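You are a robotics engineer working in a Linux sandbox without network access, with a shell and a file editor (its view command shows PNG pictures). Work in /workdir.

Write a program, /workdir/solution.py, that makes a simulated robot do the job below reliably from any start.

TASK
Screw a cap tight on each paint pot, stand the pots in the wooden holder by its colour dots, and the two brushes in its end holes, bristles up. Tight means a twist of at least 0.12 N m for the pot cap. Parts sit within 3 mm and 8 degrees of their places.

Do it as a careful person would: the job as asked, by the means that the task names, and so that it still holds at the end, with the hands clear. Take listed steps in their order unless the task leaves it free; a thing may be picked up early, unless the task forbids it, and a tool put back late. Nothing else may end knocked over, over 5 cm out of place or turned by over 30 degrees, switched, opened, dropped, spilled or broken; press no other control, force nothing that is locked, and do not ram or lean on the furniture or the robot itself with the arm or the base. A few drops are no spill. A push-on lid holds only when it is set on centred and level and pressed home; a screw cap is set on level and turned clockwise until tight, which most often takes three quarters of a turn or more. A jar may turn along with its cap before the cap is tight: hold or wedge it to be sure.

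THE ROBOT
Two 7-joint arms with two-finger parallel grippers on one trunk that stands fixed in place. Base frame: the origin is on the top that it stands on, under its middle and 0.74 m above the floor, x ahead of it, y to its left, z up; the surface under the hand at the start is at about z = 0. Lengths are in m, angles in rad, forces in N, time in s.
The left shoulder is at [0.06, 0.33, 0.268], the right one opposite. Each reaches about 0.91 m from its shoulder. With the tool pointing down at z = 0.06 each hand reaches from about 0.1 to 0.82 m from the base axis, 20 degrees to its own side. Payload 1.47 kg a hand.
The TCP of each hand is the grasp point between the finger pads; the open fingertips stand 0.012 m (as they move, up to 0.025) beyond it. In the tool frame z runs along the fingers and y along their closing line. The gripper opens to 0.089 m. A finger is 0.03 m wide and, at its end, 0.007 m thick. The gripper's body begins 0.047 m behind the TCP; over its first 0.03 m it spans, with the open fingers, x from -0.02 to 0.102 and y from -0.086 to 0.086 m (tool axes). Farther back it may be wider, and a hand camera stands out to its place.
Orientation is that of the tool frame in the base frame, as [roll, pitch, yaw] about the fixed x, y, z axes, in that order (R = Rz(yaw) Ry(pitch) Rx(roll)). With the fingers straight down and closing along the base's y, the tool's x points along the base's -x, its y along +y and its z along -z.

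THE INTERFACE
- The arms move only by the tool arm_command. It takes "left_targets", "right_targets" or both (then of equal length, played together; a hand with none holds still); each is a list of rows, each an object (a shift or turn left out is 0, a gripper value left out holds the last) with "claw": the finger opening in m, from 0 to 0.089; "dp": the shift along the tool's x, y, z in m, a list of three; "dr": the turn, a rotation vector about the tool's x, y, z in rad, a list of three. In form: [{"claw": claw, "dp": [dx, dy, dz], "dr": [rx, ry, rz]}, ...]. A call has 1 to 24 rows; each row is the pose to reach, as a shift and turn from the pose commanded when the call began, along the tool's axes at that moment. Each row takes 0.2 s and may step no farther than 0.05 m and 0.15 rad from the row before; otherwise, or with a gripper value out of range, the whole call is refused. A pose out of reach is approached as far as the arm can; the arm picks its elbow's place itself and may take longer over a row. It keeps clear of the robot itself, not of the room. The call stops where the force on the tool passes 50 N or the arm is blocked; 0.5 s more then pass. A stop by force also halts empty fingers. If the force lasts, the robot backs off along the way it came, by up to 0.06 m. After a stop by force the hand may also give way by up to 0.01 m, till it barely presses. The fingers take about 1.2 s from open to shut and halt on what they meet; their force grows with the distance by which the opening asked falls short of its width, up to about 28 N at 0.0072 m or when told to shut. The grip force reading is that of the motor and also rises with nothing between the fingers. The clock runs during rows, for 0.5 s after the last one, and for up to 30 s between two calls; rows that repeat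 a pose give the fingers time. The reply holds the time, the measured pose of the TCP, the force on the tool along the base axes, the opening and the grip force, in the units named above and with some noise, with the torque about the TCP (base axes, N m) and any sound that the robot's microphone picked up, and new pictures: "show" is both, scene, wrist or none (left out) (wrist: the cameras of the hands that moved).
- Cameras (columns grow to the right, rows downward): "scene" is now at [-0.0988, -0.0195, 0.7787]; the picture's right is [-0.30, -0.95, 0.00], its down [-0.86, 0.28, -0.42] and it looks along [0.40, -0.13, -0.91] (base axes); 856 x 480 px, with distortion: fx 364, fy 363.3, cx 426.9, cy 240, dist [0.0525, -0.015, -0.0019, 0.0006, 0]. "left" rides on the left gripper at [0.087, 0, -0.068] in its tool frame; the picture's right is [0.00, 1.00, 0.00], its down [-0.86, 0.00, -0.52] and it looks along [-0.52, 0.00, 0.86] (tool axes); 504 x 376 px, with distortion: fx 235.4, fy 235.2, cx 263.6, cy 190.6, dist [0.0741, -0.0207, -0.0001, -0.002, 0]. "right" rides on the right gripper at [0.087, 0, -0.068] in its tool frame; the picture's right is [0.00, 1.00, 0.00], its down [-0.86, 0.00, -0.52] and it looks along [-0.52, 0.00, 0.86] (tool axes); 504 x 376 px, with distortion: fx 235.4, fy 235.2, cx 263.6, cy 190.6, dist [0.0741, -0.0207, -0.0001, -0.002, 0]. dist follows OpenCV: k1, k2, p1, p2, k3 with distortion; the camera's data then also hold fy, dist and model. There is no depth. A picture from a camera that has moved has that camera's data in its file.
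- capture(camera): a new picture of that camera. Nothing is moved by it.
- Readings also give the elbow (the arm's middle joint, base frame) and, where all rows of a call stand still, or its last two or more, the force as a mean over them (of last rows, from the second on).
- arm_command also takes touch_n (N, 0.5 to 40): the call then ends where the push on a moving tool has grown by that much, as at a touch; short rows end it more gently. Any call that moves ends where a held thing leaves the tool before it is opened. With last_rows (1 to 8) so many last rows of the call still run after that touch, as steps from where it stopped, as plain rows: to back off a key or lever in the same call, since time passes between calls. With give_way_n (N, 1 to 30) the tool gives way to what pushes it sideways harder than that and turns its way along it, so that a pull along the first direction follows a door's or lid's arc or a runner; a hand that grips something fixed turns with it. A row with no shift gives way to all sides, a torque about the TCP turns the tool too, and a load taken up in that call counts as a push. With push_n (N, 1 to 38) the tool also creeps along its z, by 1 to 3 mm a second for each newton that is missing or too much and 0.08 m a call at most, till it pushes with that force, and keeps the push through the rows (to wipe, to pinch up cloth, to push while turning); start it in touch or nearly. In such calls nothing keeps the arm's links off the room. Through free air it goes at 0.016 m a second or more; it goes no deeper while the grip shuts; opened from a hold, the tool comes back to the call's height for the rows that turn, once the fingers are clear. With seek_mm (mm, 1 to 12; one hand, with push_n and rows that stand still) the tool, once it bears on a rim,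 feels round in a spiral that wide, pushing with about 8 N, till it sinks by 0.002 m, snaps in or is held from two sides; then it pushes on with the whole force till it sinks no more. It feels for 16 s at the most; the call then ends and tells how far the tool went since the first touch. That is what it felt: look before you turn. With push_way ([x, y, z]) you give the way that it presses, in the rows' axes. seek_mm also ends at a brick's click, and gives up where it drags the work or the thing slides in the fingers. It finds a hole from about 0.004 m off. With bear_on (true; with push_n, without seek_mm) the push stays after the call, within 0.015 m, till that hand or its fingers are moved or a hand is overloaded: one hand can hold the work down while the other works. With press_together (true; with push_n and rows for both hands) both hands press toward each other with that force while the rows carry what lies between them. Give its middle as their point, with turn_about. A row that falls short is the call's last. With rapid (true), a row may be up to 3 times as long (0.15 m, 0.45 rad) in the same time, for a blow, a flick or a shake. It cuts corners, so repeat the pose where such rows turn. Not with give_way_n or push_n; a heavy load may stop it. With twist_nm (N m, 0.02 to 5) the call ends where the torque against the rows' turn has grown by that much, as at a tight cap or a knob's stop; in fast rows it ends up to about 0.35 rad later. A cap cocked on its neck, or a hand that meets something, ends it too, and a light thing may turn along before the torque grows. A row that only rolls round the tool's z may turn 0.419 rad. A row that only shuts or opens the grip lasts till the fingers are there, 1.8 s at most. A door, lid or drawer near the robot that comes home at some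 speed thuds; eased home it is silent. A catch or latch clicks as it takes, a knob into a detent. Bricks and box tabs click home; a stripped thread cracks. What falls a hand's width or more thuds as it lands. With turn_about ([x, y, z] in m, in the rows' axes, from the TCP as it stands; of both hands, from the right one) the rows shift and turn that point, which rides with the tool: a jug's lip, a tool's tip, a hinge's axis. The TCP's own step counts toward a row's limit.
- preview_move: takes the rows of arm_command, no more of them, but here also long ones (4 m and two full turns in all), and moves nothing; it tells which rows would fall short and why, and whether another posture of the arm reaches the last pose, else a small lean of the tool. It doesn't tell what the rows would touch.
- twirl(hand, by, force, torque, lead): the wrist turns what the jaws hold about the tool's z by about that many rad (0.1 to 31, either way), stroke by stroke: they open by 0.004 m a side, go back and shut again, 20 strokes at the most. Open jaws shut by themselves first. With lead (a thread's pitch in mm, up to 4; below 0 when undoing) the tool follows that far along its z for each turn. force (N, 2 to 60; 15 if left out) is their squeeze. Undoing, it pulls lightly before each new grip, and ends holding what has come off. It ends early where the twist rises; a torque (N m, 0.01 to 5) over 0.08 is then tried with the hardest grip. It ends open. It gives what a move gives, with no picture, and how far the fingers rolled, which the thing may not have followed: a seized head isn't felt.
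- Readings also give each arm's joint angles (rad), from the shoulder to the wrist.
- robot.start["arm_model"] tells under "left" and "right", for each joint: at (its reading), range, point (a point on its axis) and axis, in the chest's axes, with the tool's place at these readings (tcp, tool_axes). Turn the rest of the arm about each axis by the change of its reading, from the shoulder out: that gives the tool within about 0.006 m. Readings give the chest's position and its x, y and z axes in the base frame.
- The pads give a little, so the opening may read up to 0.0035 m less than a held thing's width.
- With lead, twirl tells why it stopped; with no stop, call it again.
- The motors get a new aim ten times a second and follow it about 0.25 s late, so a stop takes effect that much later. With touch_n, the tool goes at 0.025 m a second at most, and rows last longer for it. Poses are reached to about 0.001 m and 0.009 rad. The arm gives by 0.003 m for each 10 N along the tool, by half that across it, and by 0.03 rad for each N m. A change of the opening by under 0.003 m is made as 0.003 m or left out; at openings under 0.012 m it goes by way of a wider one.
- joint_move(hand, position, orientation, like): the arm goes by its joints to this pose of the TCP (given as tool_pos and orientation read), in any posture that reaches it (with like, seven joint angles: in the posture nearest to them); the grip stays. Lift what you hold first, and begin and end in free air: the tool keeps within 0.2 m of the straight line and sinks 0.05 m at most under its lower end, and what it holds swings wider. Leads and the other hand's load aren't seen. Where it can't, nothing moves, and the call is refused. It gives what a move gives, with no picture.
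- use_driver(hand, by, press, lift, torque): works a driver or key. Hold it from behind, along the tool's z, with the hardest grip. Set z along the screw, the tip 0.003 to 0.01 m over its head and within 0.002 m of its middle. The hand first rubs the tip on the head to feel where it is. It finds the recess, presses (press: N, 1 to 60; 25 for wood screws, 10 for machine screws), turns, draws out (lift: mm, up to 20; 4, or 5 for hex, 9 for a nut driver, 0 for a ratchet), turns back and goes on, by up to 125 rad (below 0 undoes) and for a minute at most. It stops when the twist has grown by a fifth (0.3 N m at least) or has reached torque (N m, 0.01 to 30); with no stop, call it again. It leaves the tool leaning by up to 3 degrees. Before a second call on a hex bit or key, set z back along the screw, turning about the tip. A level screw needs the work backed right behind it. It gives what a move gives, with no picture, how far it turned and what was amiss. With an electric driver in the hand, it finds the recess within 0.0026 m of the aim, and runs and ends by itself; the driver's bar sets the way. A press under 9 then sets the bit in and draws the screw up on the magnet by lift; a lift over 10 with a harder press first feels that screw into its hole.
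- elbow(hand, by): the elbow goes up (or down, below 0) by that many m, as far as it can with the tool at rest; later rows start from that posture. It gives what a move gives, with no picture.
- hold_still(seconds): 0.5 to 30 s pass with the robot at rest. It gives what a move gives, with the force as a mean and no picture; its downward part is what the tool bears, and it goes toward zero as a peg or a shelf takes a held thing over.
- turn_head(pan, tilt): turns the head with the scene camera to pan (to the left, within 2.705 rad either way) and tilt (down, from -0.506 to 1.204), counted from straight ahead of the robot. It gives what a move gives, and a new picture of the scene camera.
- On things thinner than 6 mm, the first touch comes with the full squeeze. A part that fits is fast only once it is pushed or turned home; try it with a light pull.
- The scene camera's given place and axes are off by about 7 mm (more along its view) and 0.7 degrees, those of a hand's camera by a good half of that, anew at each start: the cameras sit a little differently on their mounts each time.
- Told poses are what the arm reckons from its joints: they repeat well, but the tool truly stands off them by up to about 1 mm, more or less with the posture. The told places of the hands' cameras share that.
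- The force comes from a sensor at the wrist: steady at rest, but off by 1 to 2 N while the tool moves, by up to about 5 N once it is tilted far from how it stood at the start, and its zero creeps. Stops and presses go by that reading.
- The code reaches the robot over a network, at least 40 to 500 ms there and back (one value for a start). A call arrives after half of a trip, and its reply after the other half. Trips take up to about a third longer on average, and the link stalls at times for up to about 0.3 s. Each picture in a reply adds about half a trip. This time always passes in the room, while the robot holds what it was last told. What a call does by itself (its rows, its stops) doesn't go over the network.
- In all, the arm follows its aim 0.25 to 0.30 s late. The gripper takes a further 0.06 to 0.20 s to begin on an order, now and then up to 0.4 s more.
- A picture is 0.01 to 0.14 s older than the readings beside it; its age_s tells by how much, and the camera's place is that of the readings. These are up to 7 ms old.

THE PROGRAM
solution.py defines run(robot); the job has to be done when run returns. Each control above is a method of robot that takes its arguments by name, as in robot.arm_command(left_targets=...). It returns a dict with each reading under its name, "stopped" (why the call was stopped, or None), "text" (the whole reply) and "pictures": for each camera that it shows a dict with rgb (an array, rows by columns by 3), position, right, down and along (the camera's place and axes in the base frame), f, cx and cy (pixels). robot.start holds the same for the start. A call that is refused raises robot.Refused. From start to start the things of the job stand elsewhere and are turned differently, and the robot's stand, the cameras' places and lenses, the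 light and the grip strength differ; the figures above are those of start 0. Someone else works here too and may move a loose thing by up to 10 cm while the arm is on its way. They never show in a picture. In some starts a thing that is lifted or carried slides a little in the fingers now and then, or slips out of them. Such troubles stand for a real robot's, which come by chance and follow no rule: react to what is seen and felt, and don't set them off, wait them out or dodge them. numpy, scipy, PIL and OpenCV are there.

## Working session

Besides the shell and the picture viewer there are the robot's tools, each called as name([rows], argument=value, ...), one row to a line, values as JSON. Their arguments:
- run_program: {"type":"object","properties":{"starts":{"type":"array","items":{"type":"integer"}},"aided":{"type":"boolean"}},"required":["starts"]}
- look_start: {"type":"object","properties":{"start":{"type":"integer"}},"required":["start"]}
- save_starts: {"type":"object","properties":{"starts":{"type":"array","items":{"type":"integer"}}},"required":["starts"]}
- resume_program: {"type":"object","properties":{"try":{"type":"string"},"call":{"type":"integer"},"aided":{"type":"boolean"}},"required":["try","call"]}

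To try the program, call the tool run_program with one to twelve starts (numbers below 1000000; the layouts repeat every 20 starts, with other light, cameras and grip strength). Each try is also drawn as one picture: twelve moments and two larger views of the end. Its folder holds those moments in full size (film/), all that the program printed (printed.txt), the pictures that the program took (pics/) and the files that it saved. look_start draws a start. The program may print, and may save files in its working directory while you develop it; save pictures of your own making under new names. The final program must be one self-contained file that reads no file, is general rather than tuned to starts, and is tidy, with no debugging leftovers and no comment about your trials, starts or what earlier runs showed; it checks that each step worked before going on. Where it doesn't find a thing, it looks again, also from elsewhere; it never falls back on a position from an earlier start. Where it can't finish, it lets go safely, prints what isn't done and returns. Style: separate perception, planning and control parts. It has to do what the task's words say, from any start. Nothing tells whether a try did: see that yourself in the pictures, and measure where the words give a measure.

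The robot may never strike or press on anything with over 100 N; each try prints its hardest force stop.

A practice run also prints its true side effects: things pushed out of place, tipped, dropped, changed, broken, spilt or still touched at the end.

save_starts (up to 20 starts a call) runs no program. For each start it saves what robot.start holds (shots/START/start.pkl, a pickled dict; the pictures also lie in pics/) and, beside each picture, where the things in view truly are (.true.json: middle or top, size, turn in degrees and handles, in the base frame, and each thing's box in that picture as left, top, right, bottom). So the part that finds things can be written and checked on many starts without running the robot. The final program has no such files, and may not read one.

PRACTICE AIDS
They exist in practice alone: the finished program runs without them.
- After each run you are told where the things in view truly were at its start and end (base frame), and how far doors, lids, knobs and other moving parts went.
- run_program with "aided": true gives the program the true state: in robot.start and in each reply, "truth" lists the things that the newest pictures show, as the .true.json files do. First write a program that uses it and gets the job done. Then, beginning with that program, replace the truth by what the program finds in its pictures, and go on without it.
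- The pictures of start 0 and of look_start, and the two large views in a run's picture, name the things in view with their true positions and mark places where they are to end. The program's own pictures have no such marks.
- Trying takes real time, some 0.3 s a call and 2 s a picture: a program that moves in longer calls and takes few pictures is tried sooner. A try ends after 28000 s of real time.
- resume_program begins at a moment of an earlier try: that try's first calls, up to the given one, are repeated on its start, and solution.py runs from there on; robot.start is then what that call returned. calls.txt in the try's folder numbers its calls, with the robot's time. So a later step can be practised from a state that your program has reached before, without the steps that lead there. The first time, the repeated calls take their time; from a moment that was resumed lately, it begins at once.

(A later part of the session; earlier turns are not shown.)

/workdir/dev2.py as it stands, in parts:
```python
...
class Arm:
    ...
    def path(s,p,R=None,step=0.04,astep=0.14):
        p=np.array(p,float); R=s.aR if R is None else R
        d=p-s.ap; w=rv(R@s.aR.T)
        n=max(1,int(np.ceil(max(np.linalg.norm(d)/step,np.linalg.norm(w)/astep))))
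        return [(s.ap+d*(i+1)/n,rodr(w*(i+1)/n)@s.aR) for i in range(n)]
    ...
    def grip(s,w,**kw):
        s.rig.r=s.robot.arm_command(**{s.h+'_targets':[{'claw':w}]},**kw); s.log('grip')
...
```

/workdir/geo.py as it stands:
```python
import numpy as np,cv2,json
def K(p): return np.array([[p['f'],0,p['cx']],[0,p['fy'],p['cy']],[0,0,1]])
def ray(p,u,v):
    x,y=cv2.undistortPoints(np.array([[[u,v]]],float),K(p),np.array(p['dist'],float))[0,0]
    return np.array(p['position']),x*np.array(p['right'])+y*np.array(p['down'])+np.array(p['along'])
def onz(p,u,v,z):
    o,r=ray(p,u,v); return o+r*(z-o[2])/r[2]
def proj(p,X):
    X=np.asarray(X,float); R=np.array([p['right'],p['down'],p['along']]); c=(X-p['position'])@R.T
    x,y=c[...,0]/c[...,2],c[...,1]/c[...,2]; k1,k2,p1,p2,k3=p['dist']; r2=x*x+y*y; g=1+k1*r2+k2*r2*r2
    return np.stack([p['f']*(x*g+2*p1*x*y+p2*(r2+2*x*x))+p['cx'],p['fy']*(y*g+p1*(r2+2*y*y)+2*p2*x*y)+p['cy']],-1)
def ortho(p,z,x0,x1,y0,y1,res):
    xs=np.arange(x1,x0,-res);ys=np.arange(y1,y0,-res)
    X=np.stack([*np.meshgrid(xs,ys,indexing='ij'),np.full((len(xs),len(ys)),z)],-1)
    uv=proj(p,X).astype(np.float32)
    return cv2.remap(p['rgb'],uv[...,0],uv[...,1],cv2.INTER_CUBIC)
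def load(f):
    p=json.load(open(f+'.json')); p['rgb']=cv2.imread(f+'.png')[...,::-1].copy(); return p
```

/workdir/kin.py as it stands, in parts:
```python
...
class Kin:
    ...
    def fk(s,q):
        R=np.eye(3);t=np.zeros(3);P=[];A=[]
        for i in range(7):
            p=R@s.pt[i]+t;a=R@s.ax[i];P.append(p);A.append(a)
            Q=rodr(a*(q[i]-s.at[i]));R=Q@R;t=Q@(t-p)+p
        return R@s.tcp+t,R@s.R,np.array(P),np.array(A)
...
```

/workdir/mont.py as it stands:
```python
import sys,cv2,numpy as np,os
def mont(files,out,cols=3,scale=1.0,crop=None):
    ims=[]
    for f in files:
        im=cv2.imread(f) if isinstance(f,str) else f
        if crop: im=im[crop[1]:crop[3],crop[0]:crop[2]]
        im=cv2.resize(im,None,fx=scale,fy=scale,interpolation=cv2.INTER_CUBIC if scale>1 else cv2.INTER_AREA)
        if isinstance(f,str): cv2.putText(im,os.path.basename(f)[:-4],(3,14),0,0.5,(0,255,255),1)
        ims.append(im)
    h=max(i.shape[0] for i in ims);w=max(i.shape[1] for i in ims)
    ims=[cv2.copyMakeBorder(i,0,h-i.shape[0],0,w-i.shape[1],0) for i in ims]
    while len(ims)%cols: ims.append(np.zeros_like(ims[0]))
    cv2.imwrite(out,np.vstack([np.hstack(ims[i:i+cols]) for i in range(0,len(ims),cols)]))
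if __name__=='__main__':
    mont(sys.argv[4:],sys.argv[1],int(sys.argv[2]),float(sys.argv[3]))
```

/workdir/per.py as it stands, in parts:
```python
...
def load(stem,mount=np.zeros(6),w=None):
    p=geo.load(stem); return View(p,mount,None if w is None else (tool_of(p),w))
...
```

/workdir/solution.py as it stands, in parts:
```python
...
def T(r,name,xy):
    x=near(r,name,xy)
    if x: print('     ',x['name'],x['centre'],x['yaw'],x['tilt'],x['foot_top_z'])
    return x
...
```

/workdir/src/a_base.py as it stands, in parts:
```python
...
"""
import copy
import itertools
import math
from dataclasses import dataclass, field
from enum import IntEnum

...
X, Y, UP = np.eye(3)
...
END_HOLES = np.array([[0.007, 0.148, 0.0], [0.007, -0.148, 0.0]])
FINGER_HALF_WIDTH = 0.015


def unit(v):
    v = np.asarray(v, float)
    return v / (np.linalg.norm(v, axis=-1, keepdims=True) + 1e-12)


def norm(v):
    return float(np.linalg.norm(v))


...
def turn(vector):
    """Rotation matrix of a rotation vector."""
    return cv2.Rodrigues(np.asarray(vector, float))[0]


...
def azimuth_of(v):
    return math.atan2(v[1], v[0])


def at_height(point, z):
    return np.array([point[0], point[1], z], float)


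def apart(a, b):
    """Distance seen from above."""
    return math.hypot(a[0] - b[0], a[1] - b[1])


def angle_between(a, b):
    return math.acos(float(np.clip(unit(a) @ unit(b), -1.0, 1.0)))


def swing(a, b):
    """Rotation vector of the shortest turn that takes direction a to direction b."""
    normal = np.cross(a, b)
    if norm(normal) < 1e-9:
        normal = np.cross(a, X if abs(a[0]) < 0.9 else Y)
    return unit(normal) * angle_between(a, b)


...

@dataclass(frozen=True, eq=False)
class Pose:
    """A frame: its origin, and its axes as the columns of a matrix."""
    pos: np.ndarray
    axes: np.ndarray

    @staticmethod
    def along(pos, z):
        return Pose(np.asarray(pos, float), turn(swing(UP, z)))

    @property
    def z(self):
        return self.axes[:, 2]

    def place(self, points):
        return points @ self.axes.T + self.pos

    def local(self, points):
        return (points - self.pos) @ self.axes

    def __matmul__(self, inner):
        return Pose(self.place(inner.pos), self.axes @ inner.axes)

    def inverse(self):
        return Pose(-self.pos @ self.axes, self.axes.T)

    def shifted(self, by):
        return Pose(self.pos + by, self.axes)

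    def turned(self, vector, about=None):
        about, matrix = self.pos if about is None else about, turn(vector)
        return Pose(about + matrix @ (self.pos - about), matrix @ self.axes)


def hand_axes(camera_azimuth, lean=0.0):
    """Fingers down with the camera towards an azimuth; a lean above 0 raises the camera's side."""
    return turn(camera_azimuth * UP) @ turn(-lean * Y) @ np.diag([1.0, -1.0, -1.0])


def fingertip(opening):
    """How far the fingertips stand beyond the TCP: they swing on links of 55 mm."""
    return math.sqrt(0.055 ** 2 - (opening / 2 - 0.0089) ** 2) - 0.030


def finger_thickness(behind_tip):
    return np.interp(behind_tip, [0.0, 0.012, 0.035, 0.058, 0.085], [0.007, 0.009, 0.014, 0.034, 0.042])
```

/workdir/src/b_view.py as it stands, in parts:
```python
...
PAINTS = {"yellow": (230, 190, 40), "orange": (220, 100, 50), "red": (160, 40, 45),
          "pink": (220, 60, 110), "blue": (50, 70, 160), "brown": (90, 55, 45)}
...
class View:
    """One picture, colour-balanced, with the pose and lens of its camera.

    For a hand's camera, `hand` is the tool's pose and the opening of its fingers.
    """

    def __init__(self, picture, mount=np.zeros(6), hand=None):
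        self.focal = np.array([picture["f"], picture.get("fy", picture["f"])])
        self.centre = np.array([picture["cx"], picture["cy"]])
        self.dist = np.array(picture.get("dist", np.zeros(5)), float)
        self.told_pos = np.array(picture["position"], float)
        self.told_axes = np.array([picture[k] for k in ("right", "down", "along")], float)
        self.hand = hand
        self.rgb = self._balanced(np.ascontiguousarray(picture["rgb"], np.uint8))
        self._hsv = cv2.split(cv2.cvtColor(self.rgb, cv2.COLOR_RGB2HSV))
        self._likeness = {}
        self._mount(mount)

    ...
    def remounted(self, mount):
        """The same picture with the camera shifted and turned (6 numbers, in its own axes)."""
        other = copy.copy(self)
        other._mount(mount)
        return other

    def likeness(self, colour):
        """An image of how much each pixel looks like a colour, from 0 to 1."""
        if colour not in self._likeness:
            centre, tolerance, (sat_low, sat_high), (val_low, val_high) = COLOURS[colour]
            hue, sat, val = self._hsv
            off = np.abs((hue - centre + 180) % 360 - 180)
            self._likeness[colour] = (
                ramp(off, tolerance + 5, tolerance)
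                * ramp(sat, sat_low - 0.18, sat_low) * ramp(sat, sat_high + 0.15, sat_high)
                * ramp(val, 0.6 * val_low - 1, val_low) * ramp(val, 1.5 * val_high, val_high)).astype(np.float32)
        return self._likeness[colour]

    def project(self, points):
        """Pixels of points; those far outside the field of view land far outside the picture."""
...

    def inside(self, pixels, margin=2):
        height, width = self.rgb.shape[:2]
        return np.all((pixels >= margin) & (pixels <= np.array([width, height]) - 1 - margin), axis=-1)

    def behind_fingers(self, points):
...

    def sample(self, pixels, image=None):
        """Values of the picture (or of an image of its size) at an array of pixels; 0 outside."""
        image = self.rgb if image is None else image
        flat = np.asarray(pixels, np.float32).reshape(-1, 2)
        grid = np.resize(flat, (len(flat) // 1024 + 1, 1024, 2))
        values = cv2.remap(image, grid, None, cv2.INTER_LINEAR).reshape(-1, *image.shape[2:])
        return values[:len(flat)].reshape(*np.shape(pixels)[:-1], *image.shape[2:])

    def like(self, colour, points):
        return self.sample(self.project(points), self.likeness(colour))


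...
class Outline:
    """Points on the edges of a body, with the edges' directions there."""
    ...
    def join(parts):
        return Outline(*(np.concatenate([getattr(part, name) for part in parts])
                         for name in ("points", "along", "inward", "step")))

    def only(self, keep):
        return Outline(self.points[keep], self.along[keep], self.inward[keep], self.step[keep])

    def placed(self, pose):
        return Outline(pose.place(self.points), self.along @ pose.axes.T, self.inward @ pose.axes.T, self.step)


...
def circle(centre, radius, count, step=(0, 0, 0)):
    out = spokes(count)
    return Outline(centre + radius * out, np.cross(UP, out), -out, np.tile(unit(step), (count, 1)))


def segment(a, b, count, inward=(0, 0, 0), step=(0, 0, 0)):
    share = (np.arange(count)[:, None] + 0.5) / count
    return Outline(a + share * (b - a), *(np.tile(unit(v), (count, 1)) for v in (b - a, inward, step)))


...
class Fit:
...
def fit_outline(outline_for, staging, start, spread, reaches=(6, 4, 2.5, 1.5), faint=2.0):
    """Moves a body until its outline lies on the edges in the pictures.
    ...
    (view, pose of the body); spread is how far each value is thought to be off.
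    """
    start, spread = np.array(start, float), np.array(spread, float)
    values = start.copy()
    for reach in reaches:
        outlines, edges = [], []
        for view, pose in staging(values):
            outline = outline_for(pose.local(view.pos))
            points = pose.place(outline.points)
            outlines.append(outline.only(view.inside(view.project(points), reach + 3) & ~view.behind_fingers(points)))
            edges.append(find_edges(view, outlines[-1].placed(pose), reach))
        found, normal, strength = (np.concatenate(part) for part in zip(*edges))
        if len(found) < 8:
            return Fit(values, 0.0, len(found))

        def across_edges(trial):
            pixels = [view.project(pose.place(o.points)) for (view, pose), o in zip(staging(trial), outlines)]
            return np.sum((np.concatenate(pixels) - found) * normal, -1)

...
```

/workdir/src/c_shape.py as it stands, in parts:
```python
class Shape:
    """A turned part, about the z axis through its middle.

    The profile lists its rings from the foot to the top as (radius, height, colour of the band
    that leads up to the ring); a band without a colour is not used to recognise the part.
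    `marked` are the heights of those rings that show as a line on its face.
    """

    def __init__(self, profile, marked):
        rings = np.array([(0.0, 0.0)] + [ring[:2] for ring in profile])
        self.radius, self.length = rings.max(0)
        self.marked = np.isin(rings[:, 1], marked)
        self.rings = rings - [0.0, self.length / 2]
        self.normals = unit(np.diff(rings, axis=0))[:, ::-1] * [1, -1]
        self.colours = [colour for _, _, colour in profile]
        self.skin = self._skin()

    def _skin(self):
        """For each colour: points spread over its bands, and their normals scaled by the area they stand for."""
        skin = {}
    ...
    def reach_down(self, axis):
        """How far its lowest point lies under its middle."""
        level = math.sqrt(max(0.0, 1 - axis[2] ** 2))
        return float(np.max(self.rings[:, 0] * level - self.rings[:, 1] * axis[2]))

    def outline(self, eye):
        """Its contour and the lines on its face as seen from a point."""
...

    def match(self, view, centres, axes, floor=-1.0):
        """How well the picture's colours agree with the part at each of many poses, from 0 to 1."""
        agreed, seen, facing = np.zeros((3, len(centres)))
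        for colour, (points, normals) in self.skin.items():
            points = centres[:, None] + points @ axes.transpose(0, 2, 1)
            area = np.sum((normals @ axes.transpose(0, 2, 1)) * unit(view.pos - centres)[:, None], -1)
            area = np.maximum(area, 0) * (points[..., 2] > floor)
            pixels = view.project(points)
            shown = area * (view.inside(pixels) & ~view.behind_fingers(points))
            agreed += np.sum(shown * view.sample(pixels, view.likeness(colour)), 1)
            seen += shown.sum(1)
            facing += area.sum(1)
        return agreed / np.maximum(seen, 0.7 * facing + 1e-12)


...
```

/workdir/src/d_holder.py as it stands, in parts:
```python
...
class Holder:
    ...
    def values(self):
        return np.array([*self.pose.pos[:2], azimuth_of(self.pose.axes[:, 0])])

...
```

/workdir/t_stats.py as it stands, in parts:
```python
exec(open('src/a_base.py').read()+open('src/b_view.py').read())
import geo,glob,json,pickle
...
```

```bash
cd /workdir && python3 - <<'EOF'
import re
s=open('src/a_base.py').read()
s=s.replace('''import copy
import itertools
import math
from dataclasses''','''import copy
import itertools
import math
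from collections import Counter
from dataclasses''')
s=s.replace('''FINGER_HALF_WIDTH = 0.015

''','''NECK_DEPTH = 0.007          # how far a cap goes over the neck before its thread bears
THREAD_LEAD = 0.003 / math.tau
FINGER_HALF_WIDTH = 0.015
WIDE_OPEN = 0.088


class Setback(Exception):
    """A step did not go as planned; the job looks at everything again and goes on from there."""

''')
s=s.replace('''def hand_axes(camera''','''@dataclass(frozen=True, eq=False)
class Solid:
    """A box, or a cylinder about its z axis, given by its half sizes."""
    pose: Pose
    half: tuple
    cylinder: bool = False

    def distance(self, points):
        p = np.abs(self.pose.local(points))
        out = p - self.half
        if self.cylinder:
            out = np.stack([np.hypot(p[..., 0], p[..., 1]) - self.half[0], out[..., 2]], -1)
        return np.linalg.norm(np.maximum(out, 0), axis=-1) + np.minimum(out.max(-1), 0)

    def hides(self, eye, points):
        start = self.pose.local(eye)
        way = self.pose.local(points) - start + 1e-12
        near, far = (-np.sign(way) * self.half - start) / way, (np.sign(way) * self.half - start) / way
        enter, leave = np.maximum(near.max(-1), 0.0), np.minimum(far.min(-1), 1.0)
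        if not self.cylinder:
            return enter < leave
        closest = np.clip(-(way[..., :2] @ start[:2]) / np.sum(way[..., :2] ** 2, -1), enter, leave)
        return (enter < leave) & (np.linalg.norm(start[:2] + closest[..., None] * way[..., :2], axis=-1) < self.half[0])


def level_pose(x, y, z, yaw=0.0):
    return Pose(np.array([x, y, z], float), turn(yaw * UP))


def hand_axes(camera''')
s=s.replace('''    def along(pos, z):
        return Pose(np.asarray(pos, float), turn(swing(UP, z)))
''','''    def along(pos, z):
        """The frame with that z axis whose y axis lies level."""
        tilt = angle_between(UP, z)
        return Pose(np.asarray(pos, float), turn(azimuth_of(z) * UP) @ turn(tilt * Y) if tilt > 0.02 else np.eye(3))
''')
s=s.replace('''    def place(self, points):
        return points @''','''    @property
    def tilt(self):
        return angle_between(UP, self.z)

    def place(self, points):
        return points @''')
open('src/a_base.py','w').write(s)

s=open('src/b_view.py').read()
s=s.replace('''    For a hand's camera, `hand` is the tool's pose and the opening of its fingers.
    """

    def __init__(self, picture, mount=np.zeros(6), hand=None):''','''    For a hand's camera, `tool` is the hand's pose and `opening` that of its fingers.
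    """

    def __init__(self, picture, mount=np.zeros(6), tool=None, opening=0.0):''')
s=s.replace('''        self.hand = hand
''','''        self.tool, self.opening = tool, opening
        self.screens = []
''')
s=s.replace('''    def likeness(self, colour):''','''    def among(self, solids):
        """The same picture, knowing that these solids may stand in the way."""
        other = copy.copy(self)
        other.screens = list(solids)
        return other

    def likeness(self, colour):''')
a=s.index('    def inside(self'); b=s.index('    def sample(')
s=s[:a]+'''    def shows(self, points, margin=2):
        """Which points are in the picture and not hidden."""
        height, width = self.rgb.shape[:2]
        pixels = self.project(points)
        shown = np.all((pixels >= margin) & (pixels <= np.array([width, height]) - 1 - margin), axis=-1)
        for screen in self.screens:
            shown &= ~screen.hides(self.pos, points)
        return shown if self.tool is None else shown & ~self._behind_fingers(points)

    def _behind_fingers(self, points):
        eye = self.tool.local(self.pos)
        sight = self.tool.local(points) - eye
        hidden = np.zeros(points.shape[:-1], bool)
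        for x in np.linspace(-FINGER_HALF_WIDTH, FINGER_HALF_WIDTH, 7):
            share = (x - eye[0]) / np.minimum(sight[..., 0], -1e-6)
            in_finger = np.abs(eye[1] + share * sight[..., 1]) - self.opening / 2
            behind_tip = fingertip(self.opening) - (eye[2] + share * sight[..., 2])
            hidden |= ((share < 1) & (behind_tip > -0.002) & (in_finger > -0.0002)
                       & (in_finger < finger_thickness(behind_tip) + 0.003))
        return hidden

    def slide(self, point, heights):
        """The points at these heights that are seen in the same direction as a point."""
        return self.pos + np.multiply.outer((heights - self.pos[2]) / (point[2] - self.pos[2]), point - self.pos)

'''+s[b:]
s=s.replace('''            points = pose.place(outline.points)
            outlines.append(outline.only(view.inside(view.project(points), reach + 3) & ~view.behind_fingers(points)))
''','''            outlines.append(outline.only(view.shows(pose.place(outline.points), reach + 3)))
''')
open('src/b_view.py','w').write(s)

s=open('src/c_shape.py').read()
a=s.index('    def match(self')
s=s[:a]+'''    def match(self, view, centres, axes):
        """For each of many poses: how well the picture's colours agree, and the share of the part in sight."""
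        agreed, seen, facing = np.zeros((3, len(centres)))
        for colour, (points, normals) in self.skin.items():
            points = centres[:, None] + points @ axes.transpose(0, 2, 1)
            area = np.sum((normals @ axes.transpose(0, 2, 1)) * unit(view.pos - centres)[:, None], -1).clip(0)
            shown = area * view.shows(points)
            agreed += np.sum(shown * view.like(colour, points), 1)
            seen += shown.sum(1)
            facing += area.sum(1)
        return agreed / np.maximum(seen, 0.5 * facing + 1e-12), seen / (facing + 1e-12)

    def agreement(self, views, poses):
        """The mean match of each pose over the better half of the pictures that would show it."""
        match, seen = np.array([self.match(view, *stacked(poses)) for view in views]).transpose(1, 2, 0)
        count = np.maximum((np.sum(seen > 0.4, 1) + 1) // 2, 1)
        return np.cumsum(-np.sort(-match, 1), 1)[np.arange(len(poses)), count - 1] / count

    def fit(self, views, guess, shift, tilt, axes=np.eye(3)):
        """The pose near a guess at which the outline fits, and its Fit.

        The guess is thought to be off by `shift` along and by `tilt` about the given axes.
        """
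        def pose_at(values):
            return guess.turned(axes @ values[3:]).shifted(axes @ values[:3])

        def staging(values):
            pose = pose_at(values)
            return [(view, pose) for view in views]

        spread = np.r_[np.broadcast_to(shift, 3), np.broadcast_to(tilt, 3)] + 1e-6
        fit = fit_outline(self.outline, staging, np.zeros(6), spread)
        return pose_at(fit.values), fit


class Stage(IntEnum):
    OPEN = 0
    CAPPED = 1       # the cap rests on the neck
    SCREWED = 2      # the cap is run down its thread


def pot_shape(paint, stage):
    body = [(0.0141, 0.0, paint), (0.0159, 0.0017, paint), (0.0159, 0.0188, paint), (0.0159, 0.0266, "black"),
            (0.0159, 0.029, paint), (0.0138, 0.0322, paint)]
    if stage == Stage.OPEN:
        top = [(0.0138, 0.0438, "white"), (0.0122, 0.04385, None), (0.008, 0.04388, None), (0.0, 0.0439, paint)]
        return Shape(body + top, marked=(0.0188, 0.0266, 0.0322, 0.04385), held=(0.015, 0.029))
    rim = 0.0372 if stage == Stage.CAPPED else 0.0333
    top = [(0.0138, rim, None), (0.017, rim, None), (0.017, rim + 0.0129, "cap"), (0.0, rim + 0.013, "cap")]
    return Shape(body + top, marked=(0.0188, 0.0266, rim + 0.0129), held=(rim, rim + 0.013))


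POTS = {(paint, stage): pot_shape(paint, stage) for paint in PAINTS for stage in Stage}
CAP = Shape([(0.017, 0.0, "cap"), (0.017, 0.0129, "cap"), (0.0, 0.013, "cap")], marked=(0.0129,), held=(0.0, 0.013))
BRUSH = Shape([(0.0046, 0.0, "green"), (0.0061, 0.0024, "green"), (0.0061, 0.0988, "green"), (0.0054, 0.0989, None),
               (0.0054, 0.1173, None), (0.0059, 0.127, "bristle"), (0.0041, 0.137, "bristle"),
               (0.0017, 0.1403, "bristle"), (0.0, 0.1404, None)], marked=(0.0988, 0.1173), held=(0.045, 0.081))
'''
s=s.replace('''    `marked` are the heights of those rings that show as a line on its face.
    """

    def __init__(self, profile, marked):''','''    `marked` are the heights of those rings that show as a line on its face; the fingers take it
    between the heights `held`.
    """

    def __init__(self, profile, marked, held):''')
s=s.replace('''        self.skin = self._skin()
''','''        self.skin = self._skin()
        self.held = np.array(held) - self.length / 2
        self.width = 2 * self.radius
''')
open('src/c_shape.py','w').write(s)
s=open('src/a_base.py').read()
s=s.replace('''@dataclass(frozen=True, eq=False)
class Solid:''','''def stacked(poses):
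    return np.array([pose.pos for pose in poses]), np.array([pose.axes for pose in poses])


@dataclass(frozen=True, eq=False)
class Solid:''')
open('src/a_base.py','w').write(s)
EOF
python3 - <<'EOF'
import pickle,numpy as np,sys
sys.path.insert(0,'/workdir')
from kin import Kin
s=pickle.load(open('/workdir/shots/0/start.pkl','rb'))
k=Kin(s,'right')
for q4 in (0,0.3,0.5,0.8,1.0,1.3,1.6,2.0,2.4,2.7,2.9,3.0,3.15):
    x,R,P,A=k.fk([0,0,0,q4,0,1,0]); print(q4,np.linalg.norm(P[4]-P[1]).round(3))
x,R,P,A=k.fk([0,0,0,np.pi/2,0,np.pi/2,0]); print(P.round(3),A.round(2),x,R.round(2))
print({c:{k:v for k,v in p.items() if k!='rgb'} for c,p in s['pictures'].items()})
EOF
cd /workdir; python3 mont.py view/m1.png 2 0.9 shots/{8,12,7,19}/pics/000_scene.png
```

```text
0 0.636
0.3 0.648
0.5 0.648
0.8 0.636
1.0 0.62
1.3 0.585
1.6 0.536
2.0 0.454
2.4 0.353
2.7 0.27
2.9 0.211
3.0 0.181
3.15 0.137
[[ 0.06  -0.33   0.268]
 [ 0.06  -0.33   0.268]
 [ 0.06  -0.33   0.561]
 [ 0.113 -0.33   0.561]
 [ 0.455 -0.33   0.638]
 [ 0.455 -0.33   0.638]
 [ 0.531 -0.33   0.542]] [[ 0.  0.  1.]
 [ 0.  1.  0.]
 [-0. -0.  1.]
 [ 0.  1.  0.]
 [ 1. -0.  0.]
 [ 0.  1.  0.]
 [ 0.  0. -1.]] [ 0.53110406 -0.33001606  0.39172174] [[ 1. -0.  0.]
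 [-0. -1.  0.]
 [ 0. -0. -1.]]
{'scene': {'position': array([-0.0988, -0.0195,  0.7787]), 'right': array([-0.3045, -0.9525,  0.    ]), 'down': array([-0.8627,  0.2757, -0.4239]), 'along': array([ 0.4038, -0.1291, -0.9057]), 'f': 364.0, 'cx': 426.9, 'cy': 240.0, 'fy': 363.3, 'dist': array([ 0.0525, -0.015 , -0.0019,  0.0006,  0.    ]), 'model': 'radial', 'age_s': 0.026}, 'right': {'position': array([ 0.3258, -0.3654,  0.3628]), 'right': array([ 7.e-04,  1.e+00, -1.e-04]), 'down': array([ 8.557e-01, -5.000e-04,  5.175e-01]), 'along': array([ 5.175e-01, -5.000e-04, -8.557e-01]), 'f': 235.4, 'cx': 263.6, 'cy': 190.6, 'fy': 235.2, 'dist': array([ 0.0741, -0.0207, -0.0001, -0.002 ,  0.    ]), 'model': 'radial', 'age_s': 0.028}, 'left': {'position': array([0.3033, 0.0426, 0.3815]), 'right': array([ 2.e-04,  1.e+00, -2.e-04]), 'down': array([ 8.553e-01, -1.000e-04,  5.182e-01]), 'along': array([ 5.182e-01, -2.000e-04, -8.553e-01]), 'f': 235.4, 'cx': 263.6, 'cy': 190.6, 'fy': 235.2, 'dist': array([ 0.0741, -0.0207, -0.0001, -0.002 ,  0.    ]), 'model': 'radial', 'age_s': 0.037}}
```

View /workdir/view/m1.png

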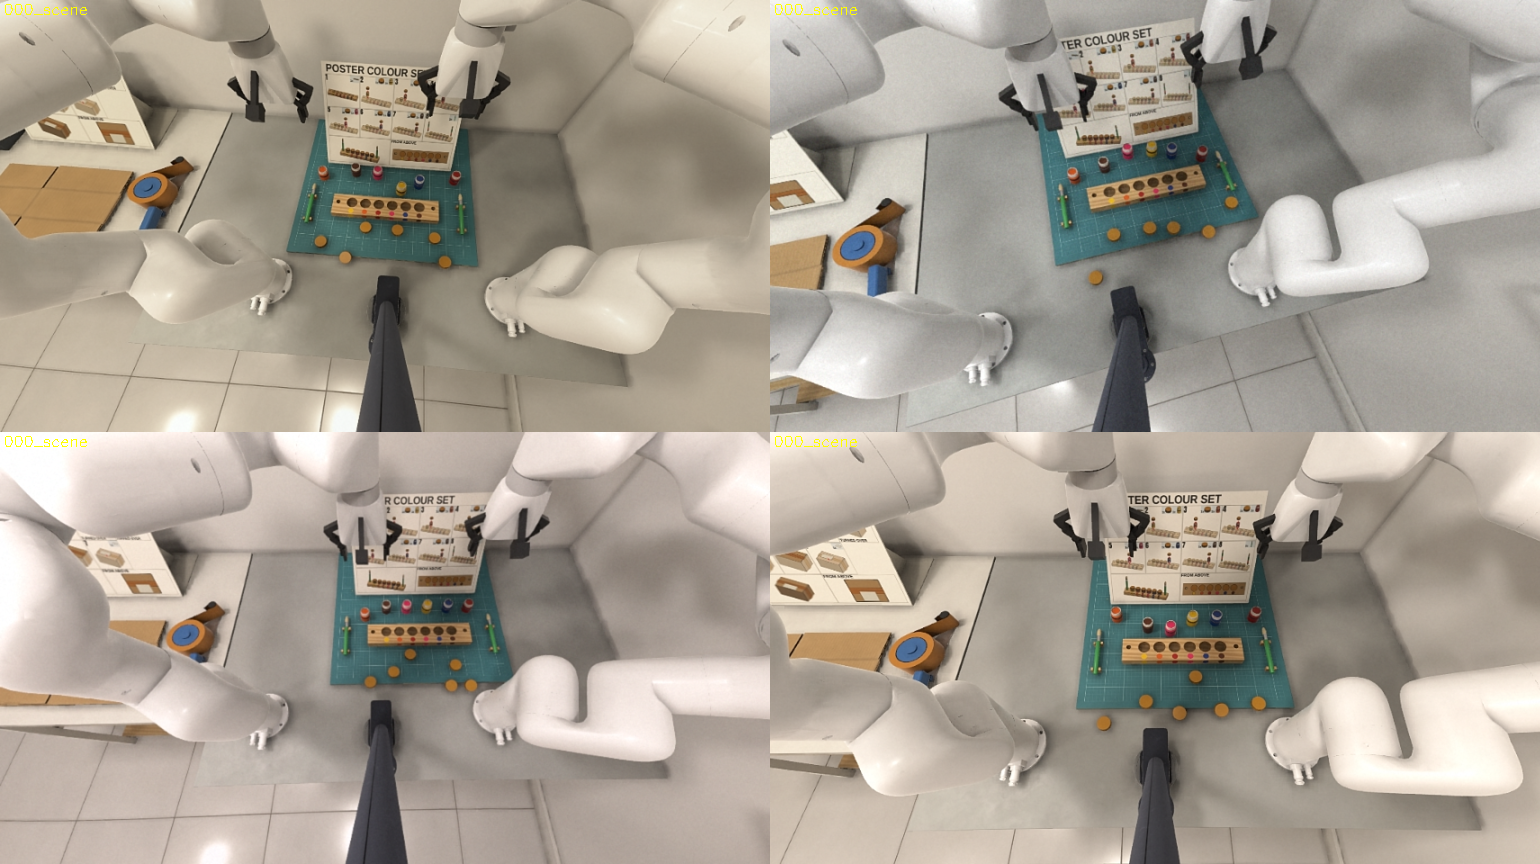

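```bash
cd /workdir && python3 -c "
import glob
exec(''.join(open(f).read() for f in sorted(glob.glob('src/[a-z]_*.py'))))
print(CAP.length,BRUSH.length,POTS['red',Stage.SCREWED].length,POTS['red',Stage.SCREWED].held)
s=Solid(level_pose(0,0,0),(1,1,1),True); print(s.hides(np.array([5.,5,0]),np.array([[-5,-5,0],[0.9,0.9,0],[0.5,0.5,0],[-5,0,0.]])), s.distance(np.array([[2,0,0],[1,1,0],[0,0,0.]])))
" && wc -l src/*
```

```text
0.013 0.1404 0.0463 [0.01015 0.02315]
[ True False  True False] [ 1.          0.41421356 -1.        ]
  189 src/a_base.py
  229 src/b_view.py
  119 src/c_shape.py
   30 src/d_holder.py
  567 total
```

```bash
cd /workdir && cat > src/d_holder.py <<'EOF'


def level_grid(x_range, y_range, z, cell):
    return np.stack(np.broadcast_arrays(np.arange(*x_range, cell)[:, None], np.arange(*y_range, cell), z), -1)


def find_rectangle(image, grid, size, yaws, border):
    """The pose of the rectangle that has the most of an image just inside its edge and the least just outside."""
    cell = grid[1, 0, 0] - grid[0, 0, 0]
    reach = cell * math.ceil((norm(size) / 2 + border) / cell)
    offsets = level_grid((-reach, reach + cell / 2), (-reach, reach + cell / 2), 0.0, cell)
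    found = []
    for yaw in yaws:
        outside = np.max(np.abs(offsets @ turn(yaw * UP))[..., :2] - size / 2, -1)
        kernel = np.select([outside > border, outside > 0, outside > -border], [0.0, -1.0, 1.0], 0.2)
        score = cv2.filter2D(image.astype(np.float32), -1, kernel, borderType=cv2.BORDER_CONSTANT)
        found.append((score.max(), level_pose(*grid.reshape(-1, 3)[score.argmax()], yaw)))
    return max(found, key=lambda item: item[0])[1]


class Fixture:
    """Something that lies level at a known height."""
    pose: Pose

    def outline(self, eye):
        raise NotImplementedError

    def moved(self, values):
        return self.pose.turned(values[2] * UP).shifted(at_height(values, 0.0))

    def refit(self, views, shift, reaches=(6, 4, 2.5, 1.5)):
        """Corrects the pose, which may be off by `shift`; returns the support in the pictures."""
        fit = fit_outline(self.outline, lambda values: [(view, self.moved(values)) for view in views],
                          np.zeros(3), (shift, shift, 6 * shift), reaches)
        self.pose = self.moved(fit.values)
        return fit.support


@dataclass(eq=False)
class Mat(Fixture):
    """The cutting mat; its frame lies in the middle of its top. The leaflet stands on its far part."""
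    pose: Pose
    leaflet_foot: float = 0.0

    @classmethod
    def find(cls, view):
        grid = level_grid((0.0, 1.0), (-0.7, 0.7), MAT_TOP, 0.005)
        mat = cls(find_rectangle(view.like("mat", grid), grid, MAT_SIZE, np.radians(range(-30, 31, 2)), 0.02))
        return mat if mat.refit([view], 0.006) > 0.3 else None

    def find_leaflet(self, views):
        strips = level_grid((-MAT_SIZE[0] / 2, MAT_SIZE[0] / 2), (-0.17, 0.17), 0.0, 0.002)
        bare = np.max([view.like("mat", self.pose.place(strips)).mean(1) for view in views], 0)
        self.leaflet_foot = float(np.max(strips[bare > 0.4, 0, 0], initial=0.0))

    def outline(self, eye):
        parts, half = [], at_height(MAT_SIZE / 2, 0.0)
        for out, across in ((-X, Y), (Y, X), (-Y, X)):
            middle = out * half - MAT_TOP * UP * (eye @ out > np.abs(out) @ half)
            parts.append(segment(middle - across * half, middle + across * half, 60, -out, (-1.0, -0.6, -0.55)))
        return Outline.join(parts)

    @property
    def solid(self):
        return Solid(self.pose.shifted(-MAT_TOP * UP), (*MAT_SIZE / 2, MAT_TOP))

    @property
    def leaflet(self):
        face = self.pose @ Pose(self.leaflet_foot * X, turn(LEAFLET_LEAN * Y))
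        half = np.array([0.1, LEAFLET_WIDTH / 2, (LEAFLET_TOP - MAT_TOP) / math.cos(LEAFLET_LEAN) / 2])
        return Solid(Pose(face.place(half * [1, 0, 1]), face.axes), tuple(half))


@dataclass(eq=False)
class Holder(Fixture):
    """The wooden holder; its frame lies in the middle of its top."""
    pose: Pose
    paints: list = field(default_factory=list)      # the colour of each socket's dot

    @classmethod
    def find(cls, view, mat):
        grid = level_grid((0.0, 0.8), (-0.6, 0.6), HOLDER_TOP, 0.003)
        image = (view.like("wood", grid) - 0.5 * view.like("mat", grid)) * view.among([mat.leaflet]).shows(grid)
        image *= mat.solid.distance(grid) < 0.1
        pose = find_rectangle(image, grid, HOLDER_SIZE[:2], np.radians(range(-90, 90, 2)), 0.012)
        both_ways = [cls(pose), cls(pose.turned(math.pi * UP))]
        support = [holder.refit([view], 0.004) * holder.read_dots([view]) for holder in both_ways]
        return both_ways[np.argmax(support)] if max(support) > 0.1 else None

    def read_dots(self, views):
        """Gives each socket the colour of its dot; returns how clearly the dots were seen."""
        points = self.pose.place(DOTS[:, None] + 0.003 * spokes(8))
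        likeness = np.array([np.max([(view.like(paint, points) * view.shows(points)).mean(1) for view in views], 0)
                             for paint in PAINTS]).T
        dots, paints = linear_sum_assignment(-likeness)
        self.paints = [list(PAINTS)[index] for index in paints]
        return float(likeness[dots, paints].mean())

    def outline(self, eye):
        darker, to_wood = (-1, -1, -1), (1.0, 0.6, 0.2)
        parts = [circle(c, 0.0168, 36, darker) for c in SOCKETS] + [circle(c, 0.0065, 16, darker) for c in END_HOLES]
        parts += [circle(c, 0.008, 20, np.array(PAINTS[paint]) - WOOD_RGB) for c, paint in zip(DOTS, self.paints)]
        depth, width = HOLDER_SIZE[:2] / 2
        for side in (1, -1):
            parts.append(segment(side * depth * X + width * Y, side * depth * X - width * Y, 60, -side * X, to_wood))
            parts.append(segment(side * width * Y + depth * X, side * width * Y - depth * X, 14, -side * Y, to_wood))
        return Outline.join(parts)

    @property
    def solid(self):
        return Solid(self.pose.shifted(-HOLDER_SIZE[2] / 2 * UP), tuple(HOLDER_SIZE / 2))


def hand_camera_mount(views, holder):
    """How a hand's camera sits on its mount, from pictures of the holder from several sides.

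    Corrects the holder's pose too; None if the pictures do not agree.
    """
    def staging(values):
        return [(view.remounted(values[:6]), holder.moved(values[6:])) for view in views]

    spread = [0.003] * 3 + [0.006] * 3 + [0.006, 0.006, 0.015]
    fit = fit_outline(holder.outline, staging, np.zeros(9), spread, (14, 10, 7, 5, 3, 2, 1.5))
    if fit.support < 0.55:
        return None
    holder.pose = holder.moved(fit.values[6:])
    return fit.values[:6]


def scene_camera_mount(view, fixtures):
    """How the scene camera sits on its mount, from things whose places are known."""
    def outline(eye):
        return Outline.join([item.outline(item.pose.local(eye)).placed(item.pose) for item in fixtures])

    return fit_outline(outline, lambda values: [(view.remounted(values), level_pose(0, 0, 0))],
                       np.zeros(6), [0.007] * 3 + [0.012] * 3, (9, 6, 4, 2.5, 1.5)).values
EOF
sed -i 's/^MAT_RGB = \(.*\)$/MAT_RGB = \1\nWOOD_RGB = np.array([190.0, 160.0, 115.0])/' src/b_view.py
cat > src/e_world.py <<'EOF'


@dataclass(eq=False)
class Thing:
    """A cap, a brush, or a pot, which goes by the name of its paint."""
    name: str
    pose: Pose = None
    stage: Stage = None

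    def __str__(self):
        return f"{self.name} pot" if self.name in PAINTS else self.name

    @property
    def shape(self):
        return POTS[self.name, self.stage] if self.name in PAINTS else CAP if self.name == "cap" else BRUSH

    @property
    def foot(self):
        return self.pose.pos - self.shape.length / 2 * self.pose.z

    @property
    def solid(self):
        return Solid(self.pose, (self.shape.radius, self.shape.radius, self.shape.length / 2), cylinder=True)

    def restage(self, stage):
        foot, self.stage = self.foot, stage
        self.pose = self.pose.shifted(foot - self.foot)


@dataclass
class Seat:
    """A place to stand a thing: where its foot goes, in the frame of the host, and how far under the rim that is."""
    host: object
    foot: np.ndarray
    depth: float = 0.0

    @staticmethod
    def in_holder(holder, hole):
        return Seat(holder, hole - HOLE_DEPTH * UP, HOLE_DEPTH)

    @staticmethod
    def on_pot(pot):
        return Seat(pot, (pot.shape.length / 2 - NECK_DEPTH) * UP, NECK_DEPTH)

    def pose_for(self, shape):
        return level_pose(*self.host.pose.place(self.foot) + shape.length / 2 * UP)

    def holds(self, thing):
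        return norm(thing.foot - self.host.pose.place(self.foot)) < 0.003 and thing.pose.tilt < math.radians(7)


def colour_spots(view, colour, grid):
    """The points of a level grid round which the picture shows the most of a colour, best first."""
    image = cv2.GaussianBlur(view.like(colour, grid) * view.shows(grid).astype(np.float32), (0, 0), 1.5)
    peaks = (image == cv2.dilate(image, np.ones((9, 9)))) & (image > 0.4)
    return grid[peaks][np.argsort(-image[peaks])][:12]


def likely_pose(views, view, shape, spot):
    """The way of standing or lying near a spot in one picture that the colours agree with best; None if none."""
    steps = np.arange(-0.015, 0.016, 0.003)
    standing = [level_pose(x, y, 0.0) for x, y in itertools.product(steps, steps)]
    lying = [Pose.along(along * way + across * np.cross(UP, way), way)
             for way in spokes(48 if shape is BRUSH else 16) for across in (-0.004, 0.0, 0.004)
             for along in np.arange(-0.4 * shape.length, 0.4 * shape.length, 0.006)]
    guesses = []
    for poses, bonus in ((standing, 0.05), (lying, 0.0)):
        lowest = shape.reach_down(poses[0].z)
        centres, axes = stacked(poses)
        centres += view.slide(spot, MAT_TOP + lowest + 0.004)
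        match = shape.match(view, centres, axes)[0]
        if match.max() > 0.45:
            best = match.argmax()
            heights = lowest + np.arange(0.0, 0.06, 0.003)
            poses = [Pose(centre, axes[best]) for centre in view.slide(centres[best], heights)]
            guesses += zip(shape.agreement(views, poses) + bonus - 0.5 * heights, poses)
    return max(guesses, key=lambda guess: guess[0])[1] if guesses else None


class World:
    """What is known about the kit."""

    def __init__(self):
        self.mat = self.holder = None
        self.things = []
        self.rests = []          # the blocks on which the brushes lay

    def named(self, name):
        return [thing for thing in self.things if thing.name == name]

    def solids(self, without=()):
        """Everything that stands on the mat and the table."""
        return [item.solid for item in (self.holder, *self.things) if item not in without] + [self.mat.leaflet]

    def floor_under(self, point):
        if self.holder.solid.distance(at_height(point, MAT_TOP)) < 1e-4:
            holes = self.holder.pose.place(np.r_[SOCKETS, END_HOLES])
            return HOLDER_TOP - HOLE_DEPTH * any(apart(point, hole) < 0.004 for hole in holes)
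        return MAT_TOP * (self.mat.solid.distance(at_height(point, 0.0)) < 0)

    def take_stock(self, views):
        """Finds all pots, brushes and loose caps anew."""
        self.things = []
        for paint in PAINTS:
            self._find(views, [Thing(paint, stage=stage) for stage in Stage], paint, 1, SOCKETS)
        self._find(views, [Thing("brush")], "green", len(END_HOLES), END_HOLES)
        self._find(views, [Thing("cap")], "cap", len(PAINTS) - sum(bool(t.stage) for t in self.things), [])
        self.rests = self.rests or [
            Solid(level_pose(*at_height(brush.foot + along * brush.pose.z, 0.013), azimuth_of(brush.pose.z)),
                  (0.004, 0.014, 0.013))
            for brush in self.named("brush") if 0.02 < brush.pose.pos[2] < 0.03 for along in (0.012, 0.095)]

    def _find(self, views, kinds, colour, count, holes):
        """Adds up to `count` things, each of one of these kinds, in or out of their holes."""
        views = [view.among(self.solids()) for view in views]
        grid = self.mat.pose.place(level_grid((-0.45, MAT_SIZE[0] / 2), (-0.45, 0.45), 0.013, 0.003))
        found = []

        def consider(guesses):
            trials = [(*self._judge(views, kind.shape, pose), kind) for kind, pose in guesses if pose]
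            if trials:
                merit, pose, kind = max(trials, key=lambda trial: trial[0])
                found.append((merit, Thing(kind.name, pose, kind.stage)))

        for hole in holes:
            consider((kind, Seat.in_holder(self.holder, hole).pose_for(kind.shape)) for kind in kinds)
        for view in views:
            for spot in colour_spots(view, colour, grid):
                if not any(merit > 0.6 and thing.solid.distance(view.slide(spot, np.arange(0, 0.16, 0.004))).min() < 0.004
                           for merit, thing in found):
                    consider((kind, likely_pose(views, view, kind.shape, spot)) for kind in kinds)
        for merit, thing in sorted(found, key=lambda item: -item[0]):
            if merit > 0.45 and len(self.named(thing.name)) < count and all(
                    other.solid.distance(thing.pose.pos) > 0.004 for other in self.things):
                self.things.append(thing)

    def _judge(self, views, shape, guess):
        """Fits a shape near a guess; returns how well it explains the pictures, and its pose."""
        showing = [view for view in views if shape.match(view, *stacked([guess]))[0][0] > 0.35]
        if not showing or shape.agreement(views, [guess])[0] < 0.45:
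            return 0.0, guess
        pose, fit = shape.fit(showing, guess, 0.004, 0.2)
        if shape is CAP and fit.support < 0.8:
            tilted = [shape.fit(showing, guess.turned(0.45 * axis), 0.004, 0.2) for axis in spokes(5)]
            pose, fit = max([(pose, fit)] + tilted, key=lambda trial: trial[1].support)
        level = self.floor_under(pose.pos) + shape.length / 2
        if pose.tilt < 0.15 and abs(pose.pos[2] - level) < 0.004:
            flat = shape.fit(showing, level_pose(*showing[0].slide(pose.pos, level)), (0.002, 0.002, 0.0), 0.0)
            if flat[1].support > fit.support - 0.08:
                pose, fit = flat
        return math.sqrt(fit.support * shape.agreement(views, [pose])[0]), pose

    def track(self, view, item, screens=()):
        """Measures the holder or a thing anew in a close picture, near where it was."""
        view = view.among([*self.solids(without=[item]), *screens])
        if item is self.holder:
            if item.refit([view], 0.003) < 0.5:
                raise Setback("the holder is not where it was")
            return
        steps = np.arange(-0.012, 0.013, 0.002)
        shifts = np.array([(x, y, 0.0) for x, y in itertools.product(steps, steps)])
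        match = item.shape.match(view, *stacked([item.pose.shifted(shift) for shift in shifts]))[0]
        guess = item.pose.shifted(shifts[np.argmax(match - 8 * np.linalg.norm(shifts, axis=1))])
        merit, pose = self._judge([view], item.shape, guess)
        if merit < 0.5:
            raise Setback(f"the {item} is not where it was")
        item.pose = pose


def grip_in_view(view, shape, grip):
    """The pose in the tool's frame of the thing between the fingers, near where it was; None if it is not seen."""
    slides = np.arange(-0.015, 0.016, 0.003)
    pivot = grip.pos + shape.held.mean() * grip.z
    grips = [grip.turned(angle * Y, pivot).shifted([x, 0.0, z])
             for x, z, angle in itertools.product(slides, slides, np.arange(-0.45, 0.46, 0.15))]
    match = shape.match(view, *stacked([view.tool @ other for other in grips]))[0]
    trials = []
    for start, bonus in ((grip, 0.05), (grips[match.argmax()], 0.0)):
        pose, fit = shape.fit([view], view.tool @ start, (0.003, 0.0004, 0.003), (0.015, 0.1, 0.015), view.tool.axes)
        trials.append((math.sqrt(fit.support * shape.agreement([view], [pose])[0]) + bonus, pose))
    merit, pose = max(trials, key=lambda trial: trial[0])
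    return view.tool.inverse() @ pose if merit > 0.45 else None
EOF
cat > per.py <<'EOF'
"""dev helpers: load the source parts and pictures"""
import glob,json,pickle,re,time,os,sys
exec(compile(''.join(open(f).read() for f in sorted(glob.glob('/workdir/src/[a-z]_*.py'))),'/workdir/_all.py','exec'))
open('/workdir/_all.py','w').write(''.join(open(f).read() for f in sorted(glob.glob('/workdir/src/[a-z]_*.py'))))
import geo
from mont import mont
np.set_printoptions(precision=2,suppress=True,linewidth=200)
TRUTH=pickle.load(open('/workdir/truth20.pkl','rb'))
def tool_of(p):
    A=np.array([p['right'],p['down'],p['along']]); C=np.array([[0,1,0],[-0.8555,0,-0.5178],[-0.5178,0,0.8555]])
    R=A.T@C; return Pose(np.array(p['position'])-R@[0.087,0,-0.068],R)
def load(stem,mount=np.zeros(6),w=0.0888):
    p=geo.load(stem); return View(p,mount,None if 'scene' in stem else tool_of(p),w)
def draw(view,items,S=3,box=None):
    im=cv2.resize(np.clip(view.rgb*1.25,0,255).astype(np.uint8)[...,::-1],None,fx=S,fy=S,interpolation=cv2.INTER_CUBIC); allp=[]
    for f,pose in items:
        o=f(pose.local(view.pos)); P=pose.place(o.points); px=view.project(P); sh=view.shows(P); allp.append(px)
        for q,h in zip(px,sh): cv2.circle(im,(int((q[0]+0.5)*S),int((q[1]+0.5)*S)),1 if S>2 else 0,(0,255,0) if h else (0,0,255),-1)
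    if box:
        c=np.concatenate(allp); c=((c.min(0)+c.max(0))/2*S).astype(int); x=int(np.clip(c[0]-box//2,0,im.shape[1]-box)); y=int(np.clip(c[1]-box//2,0,im.shape[0]-box)); im=im[y:y+box,x:x+box]
    return im
EOF
cat > t_fix.py <<'EOF'
from per import *
for n in range(20):
    t=time.time()
    v=load(f'shots/{n}/pics/000_scene'); m=Mat.find(v)
    if not m: print(n,'no mat'); continue
    m.find_leaflet([v]); h=Holder.find(v,m)
    b=[x for x in TRUTH[n] if 'brush' in x['name']]; H=np.mean([x['centre'] for x in b],0)-[0.001,0,0]
    print(n,'mat',(m.pose.pos-H)[:2]*1e3,round(math.degrees(azimuth_of(m.pose.axes[:,0])),1),'foot',round(m.leaflet_foot*1e3), h and ((h.pose.pos-H)[:2]*1e3,round(math.degrees(azimuth_of(h.pose.axes[:,0])),1),round(h.refit([v],0.002),2),round(h.read_dots([v]),2),''.join(p[0:2] for p in h.paints)),round(time.time()-t,1))
EOF
python3 t_fix.py
```

```text
0 mat [108.61  -0.78] 0.5 foot 61 (array([2.37, 1.86]), 0.6, 0.97, 0.87, 'yeorrepiblbr') 0.8
1 mat [100.01  -3.3 ] 0.1 foot 63 (array([-4.29, -2.42]), 0.2, 0.99, 0.87, 'yeorrepiblbr') 0.8
2 mat [103.51   6.17] -0.1 foot 67 (array([2.16, 3.29]), 0.0, 0.93, 0.48, 'yeorrepiblbr') 0.8
3 mat [110.23   6.1 ] 0.6 foot 67 (array([7.88, 2.77]), 0.4, 0.99, 0.78, 'yeorrepiblbr') 0.8
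4 mat [101.18  -5.91] 0.3 foot 63 (array([-3.49, -4.41]), 0.5, 0.99, 0.77, 'yeorrepiblbr') 0.8
5 mat [98.62 -6.42] -0.8 foot 53 (array([-9.32,  0.12]), -0.9, 0.78, 0.62, 'yeorrepiblbr') 0.8
6 mat [103.12  -6.09] -0.2 foot 59 (array([-2.53, -2.68]), -0.3, 0.96, 0.41, 'yeorpireblbr') 0.8
7 mat [97.44  3.62] -0.4 foot 67 (array([-4.38,  2.49]), -0.4, 1.0, 0.46, 'yeorrepiblbr') 0.8
8 mat [106.13  15.08] 0.1 foot 63 (array([ 3.35, 11.79]), -0.2, 0.99, 0.64, 'yeorrepiblbr') 0.8
9 mat [118.83  15.56] -0.3 foot 73 (array([18.98, 10.02]), -0.9, 0.94, 0.82, 'yeorrepiblbr') 0.8
10 mat [99.6  -0.16] 0.1 foot 63 (array([-4.05,  0.7 ]), 0.3, 1.0, 0.71, 'yeorrepiblbr') 0.8
11 mat [109.37  -4.54] 0.8 foot 61 (array([ 4.67, -4.05]), 1.1, 0.99, 0.62, 'yeorrepiblbr') 0.8
12 mat [122.25  18.26] 0.6 foot 69 (array([20.41, 14.24]), 0.5, 0.97, 0.75, 'yeorrepiblbr') 0.8
13 mat [118.71   6.22] 0.2 foot 65 (array([14.51,  5.97]), 0.0, 1.0, 0.84, 'yeorrepiblbr') 0.8
14 mat [98.91 -8.5 ] 0.0 foot 61 (array([-5.99, -6.57]), 0.2, 0.99, 0.71, 'yeorrepiblbr') 0.7
15 mat [109.35  -0.07] 0.2 foot 69 (array([ 7.78, -3.35]), 0.1, 0.96, 0.5, 'yeorrepiblbr') 0.8
16 mat [113.39  11.58] -0.6 foot 61 (array([7.75, 8.78]), -0.8, 0.98, 0.66, 'yeorrepiblbr') 0.8
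17 mat [104.49 -13.6 ] -0.2 foot 61 (array([ -0.7 , -10.55]), 0.1, 1.0, 0.9, 'yeorrepiblbr') 0.8
18 mat [107.14   3.47] -0.0 foot 59 (array([0.64, 6.88]), -0.1, 0.93, 0.75, 'yeorrepiblbr') 0.8
19 mat [104.48  -4.5 ] -0.2 foot 65 (array([ 1.35, -4.67]), 0.1, 1.0, 0.85, 'yeorrepiblbr') 0.8
```

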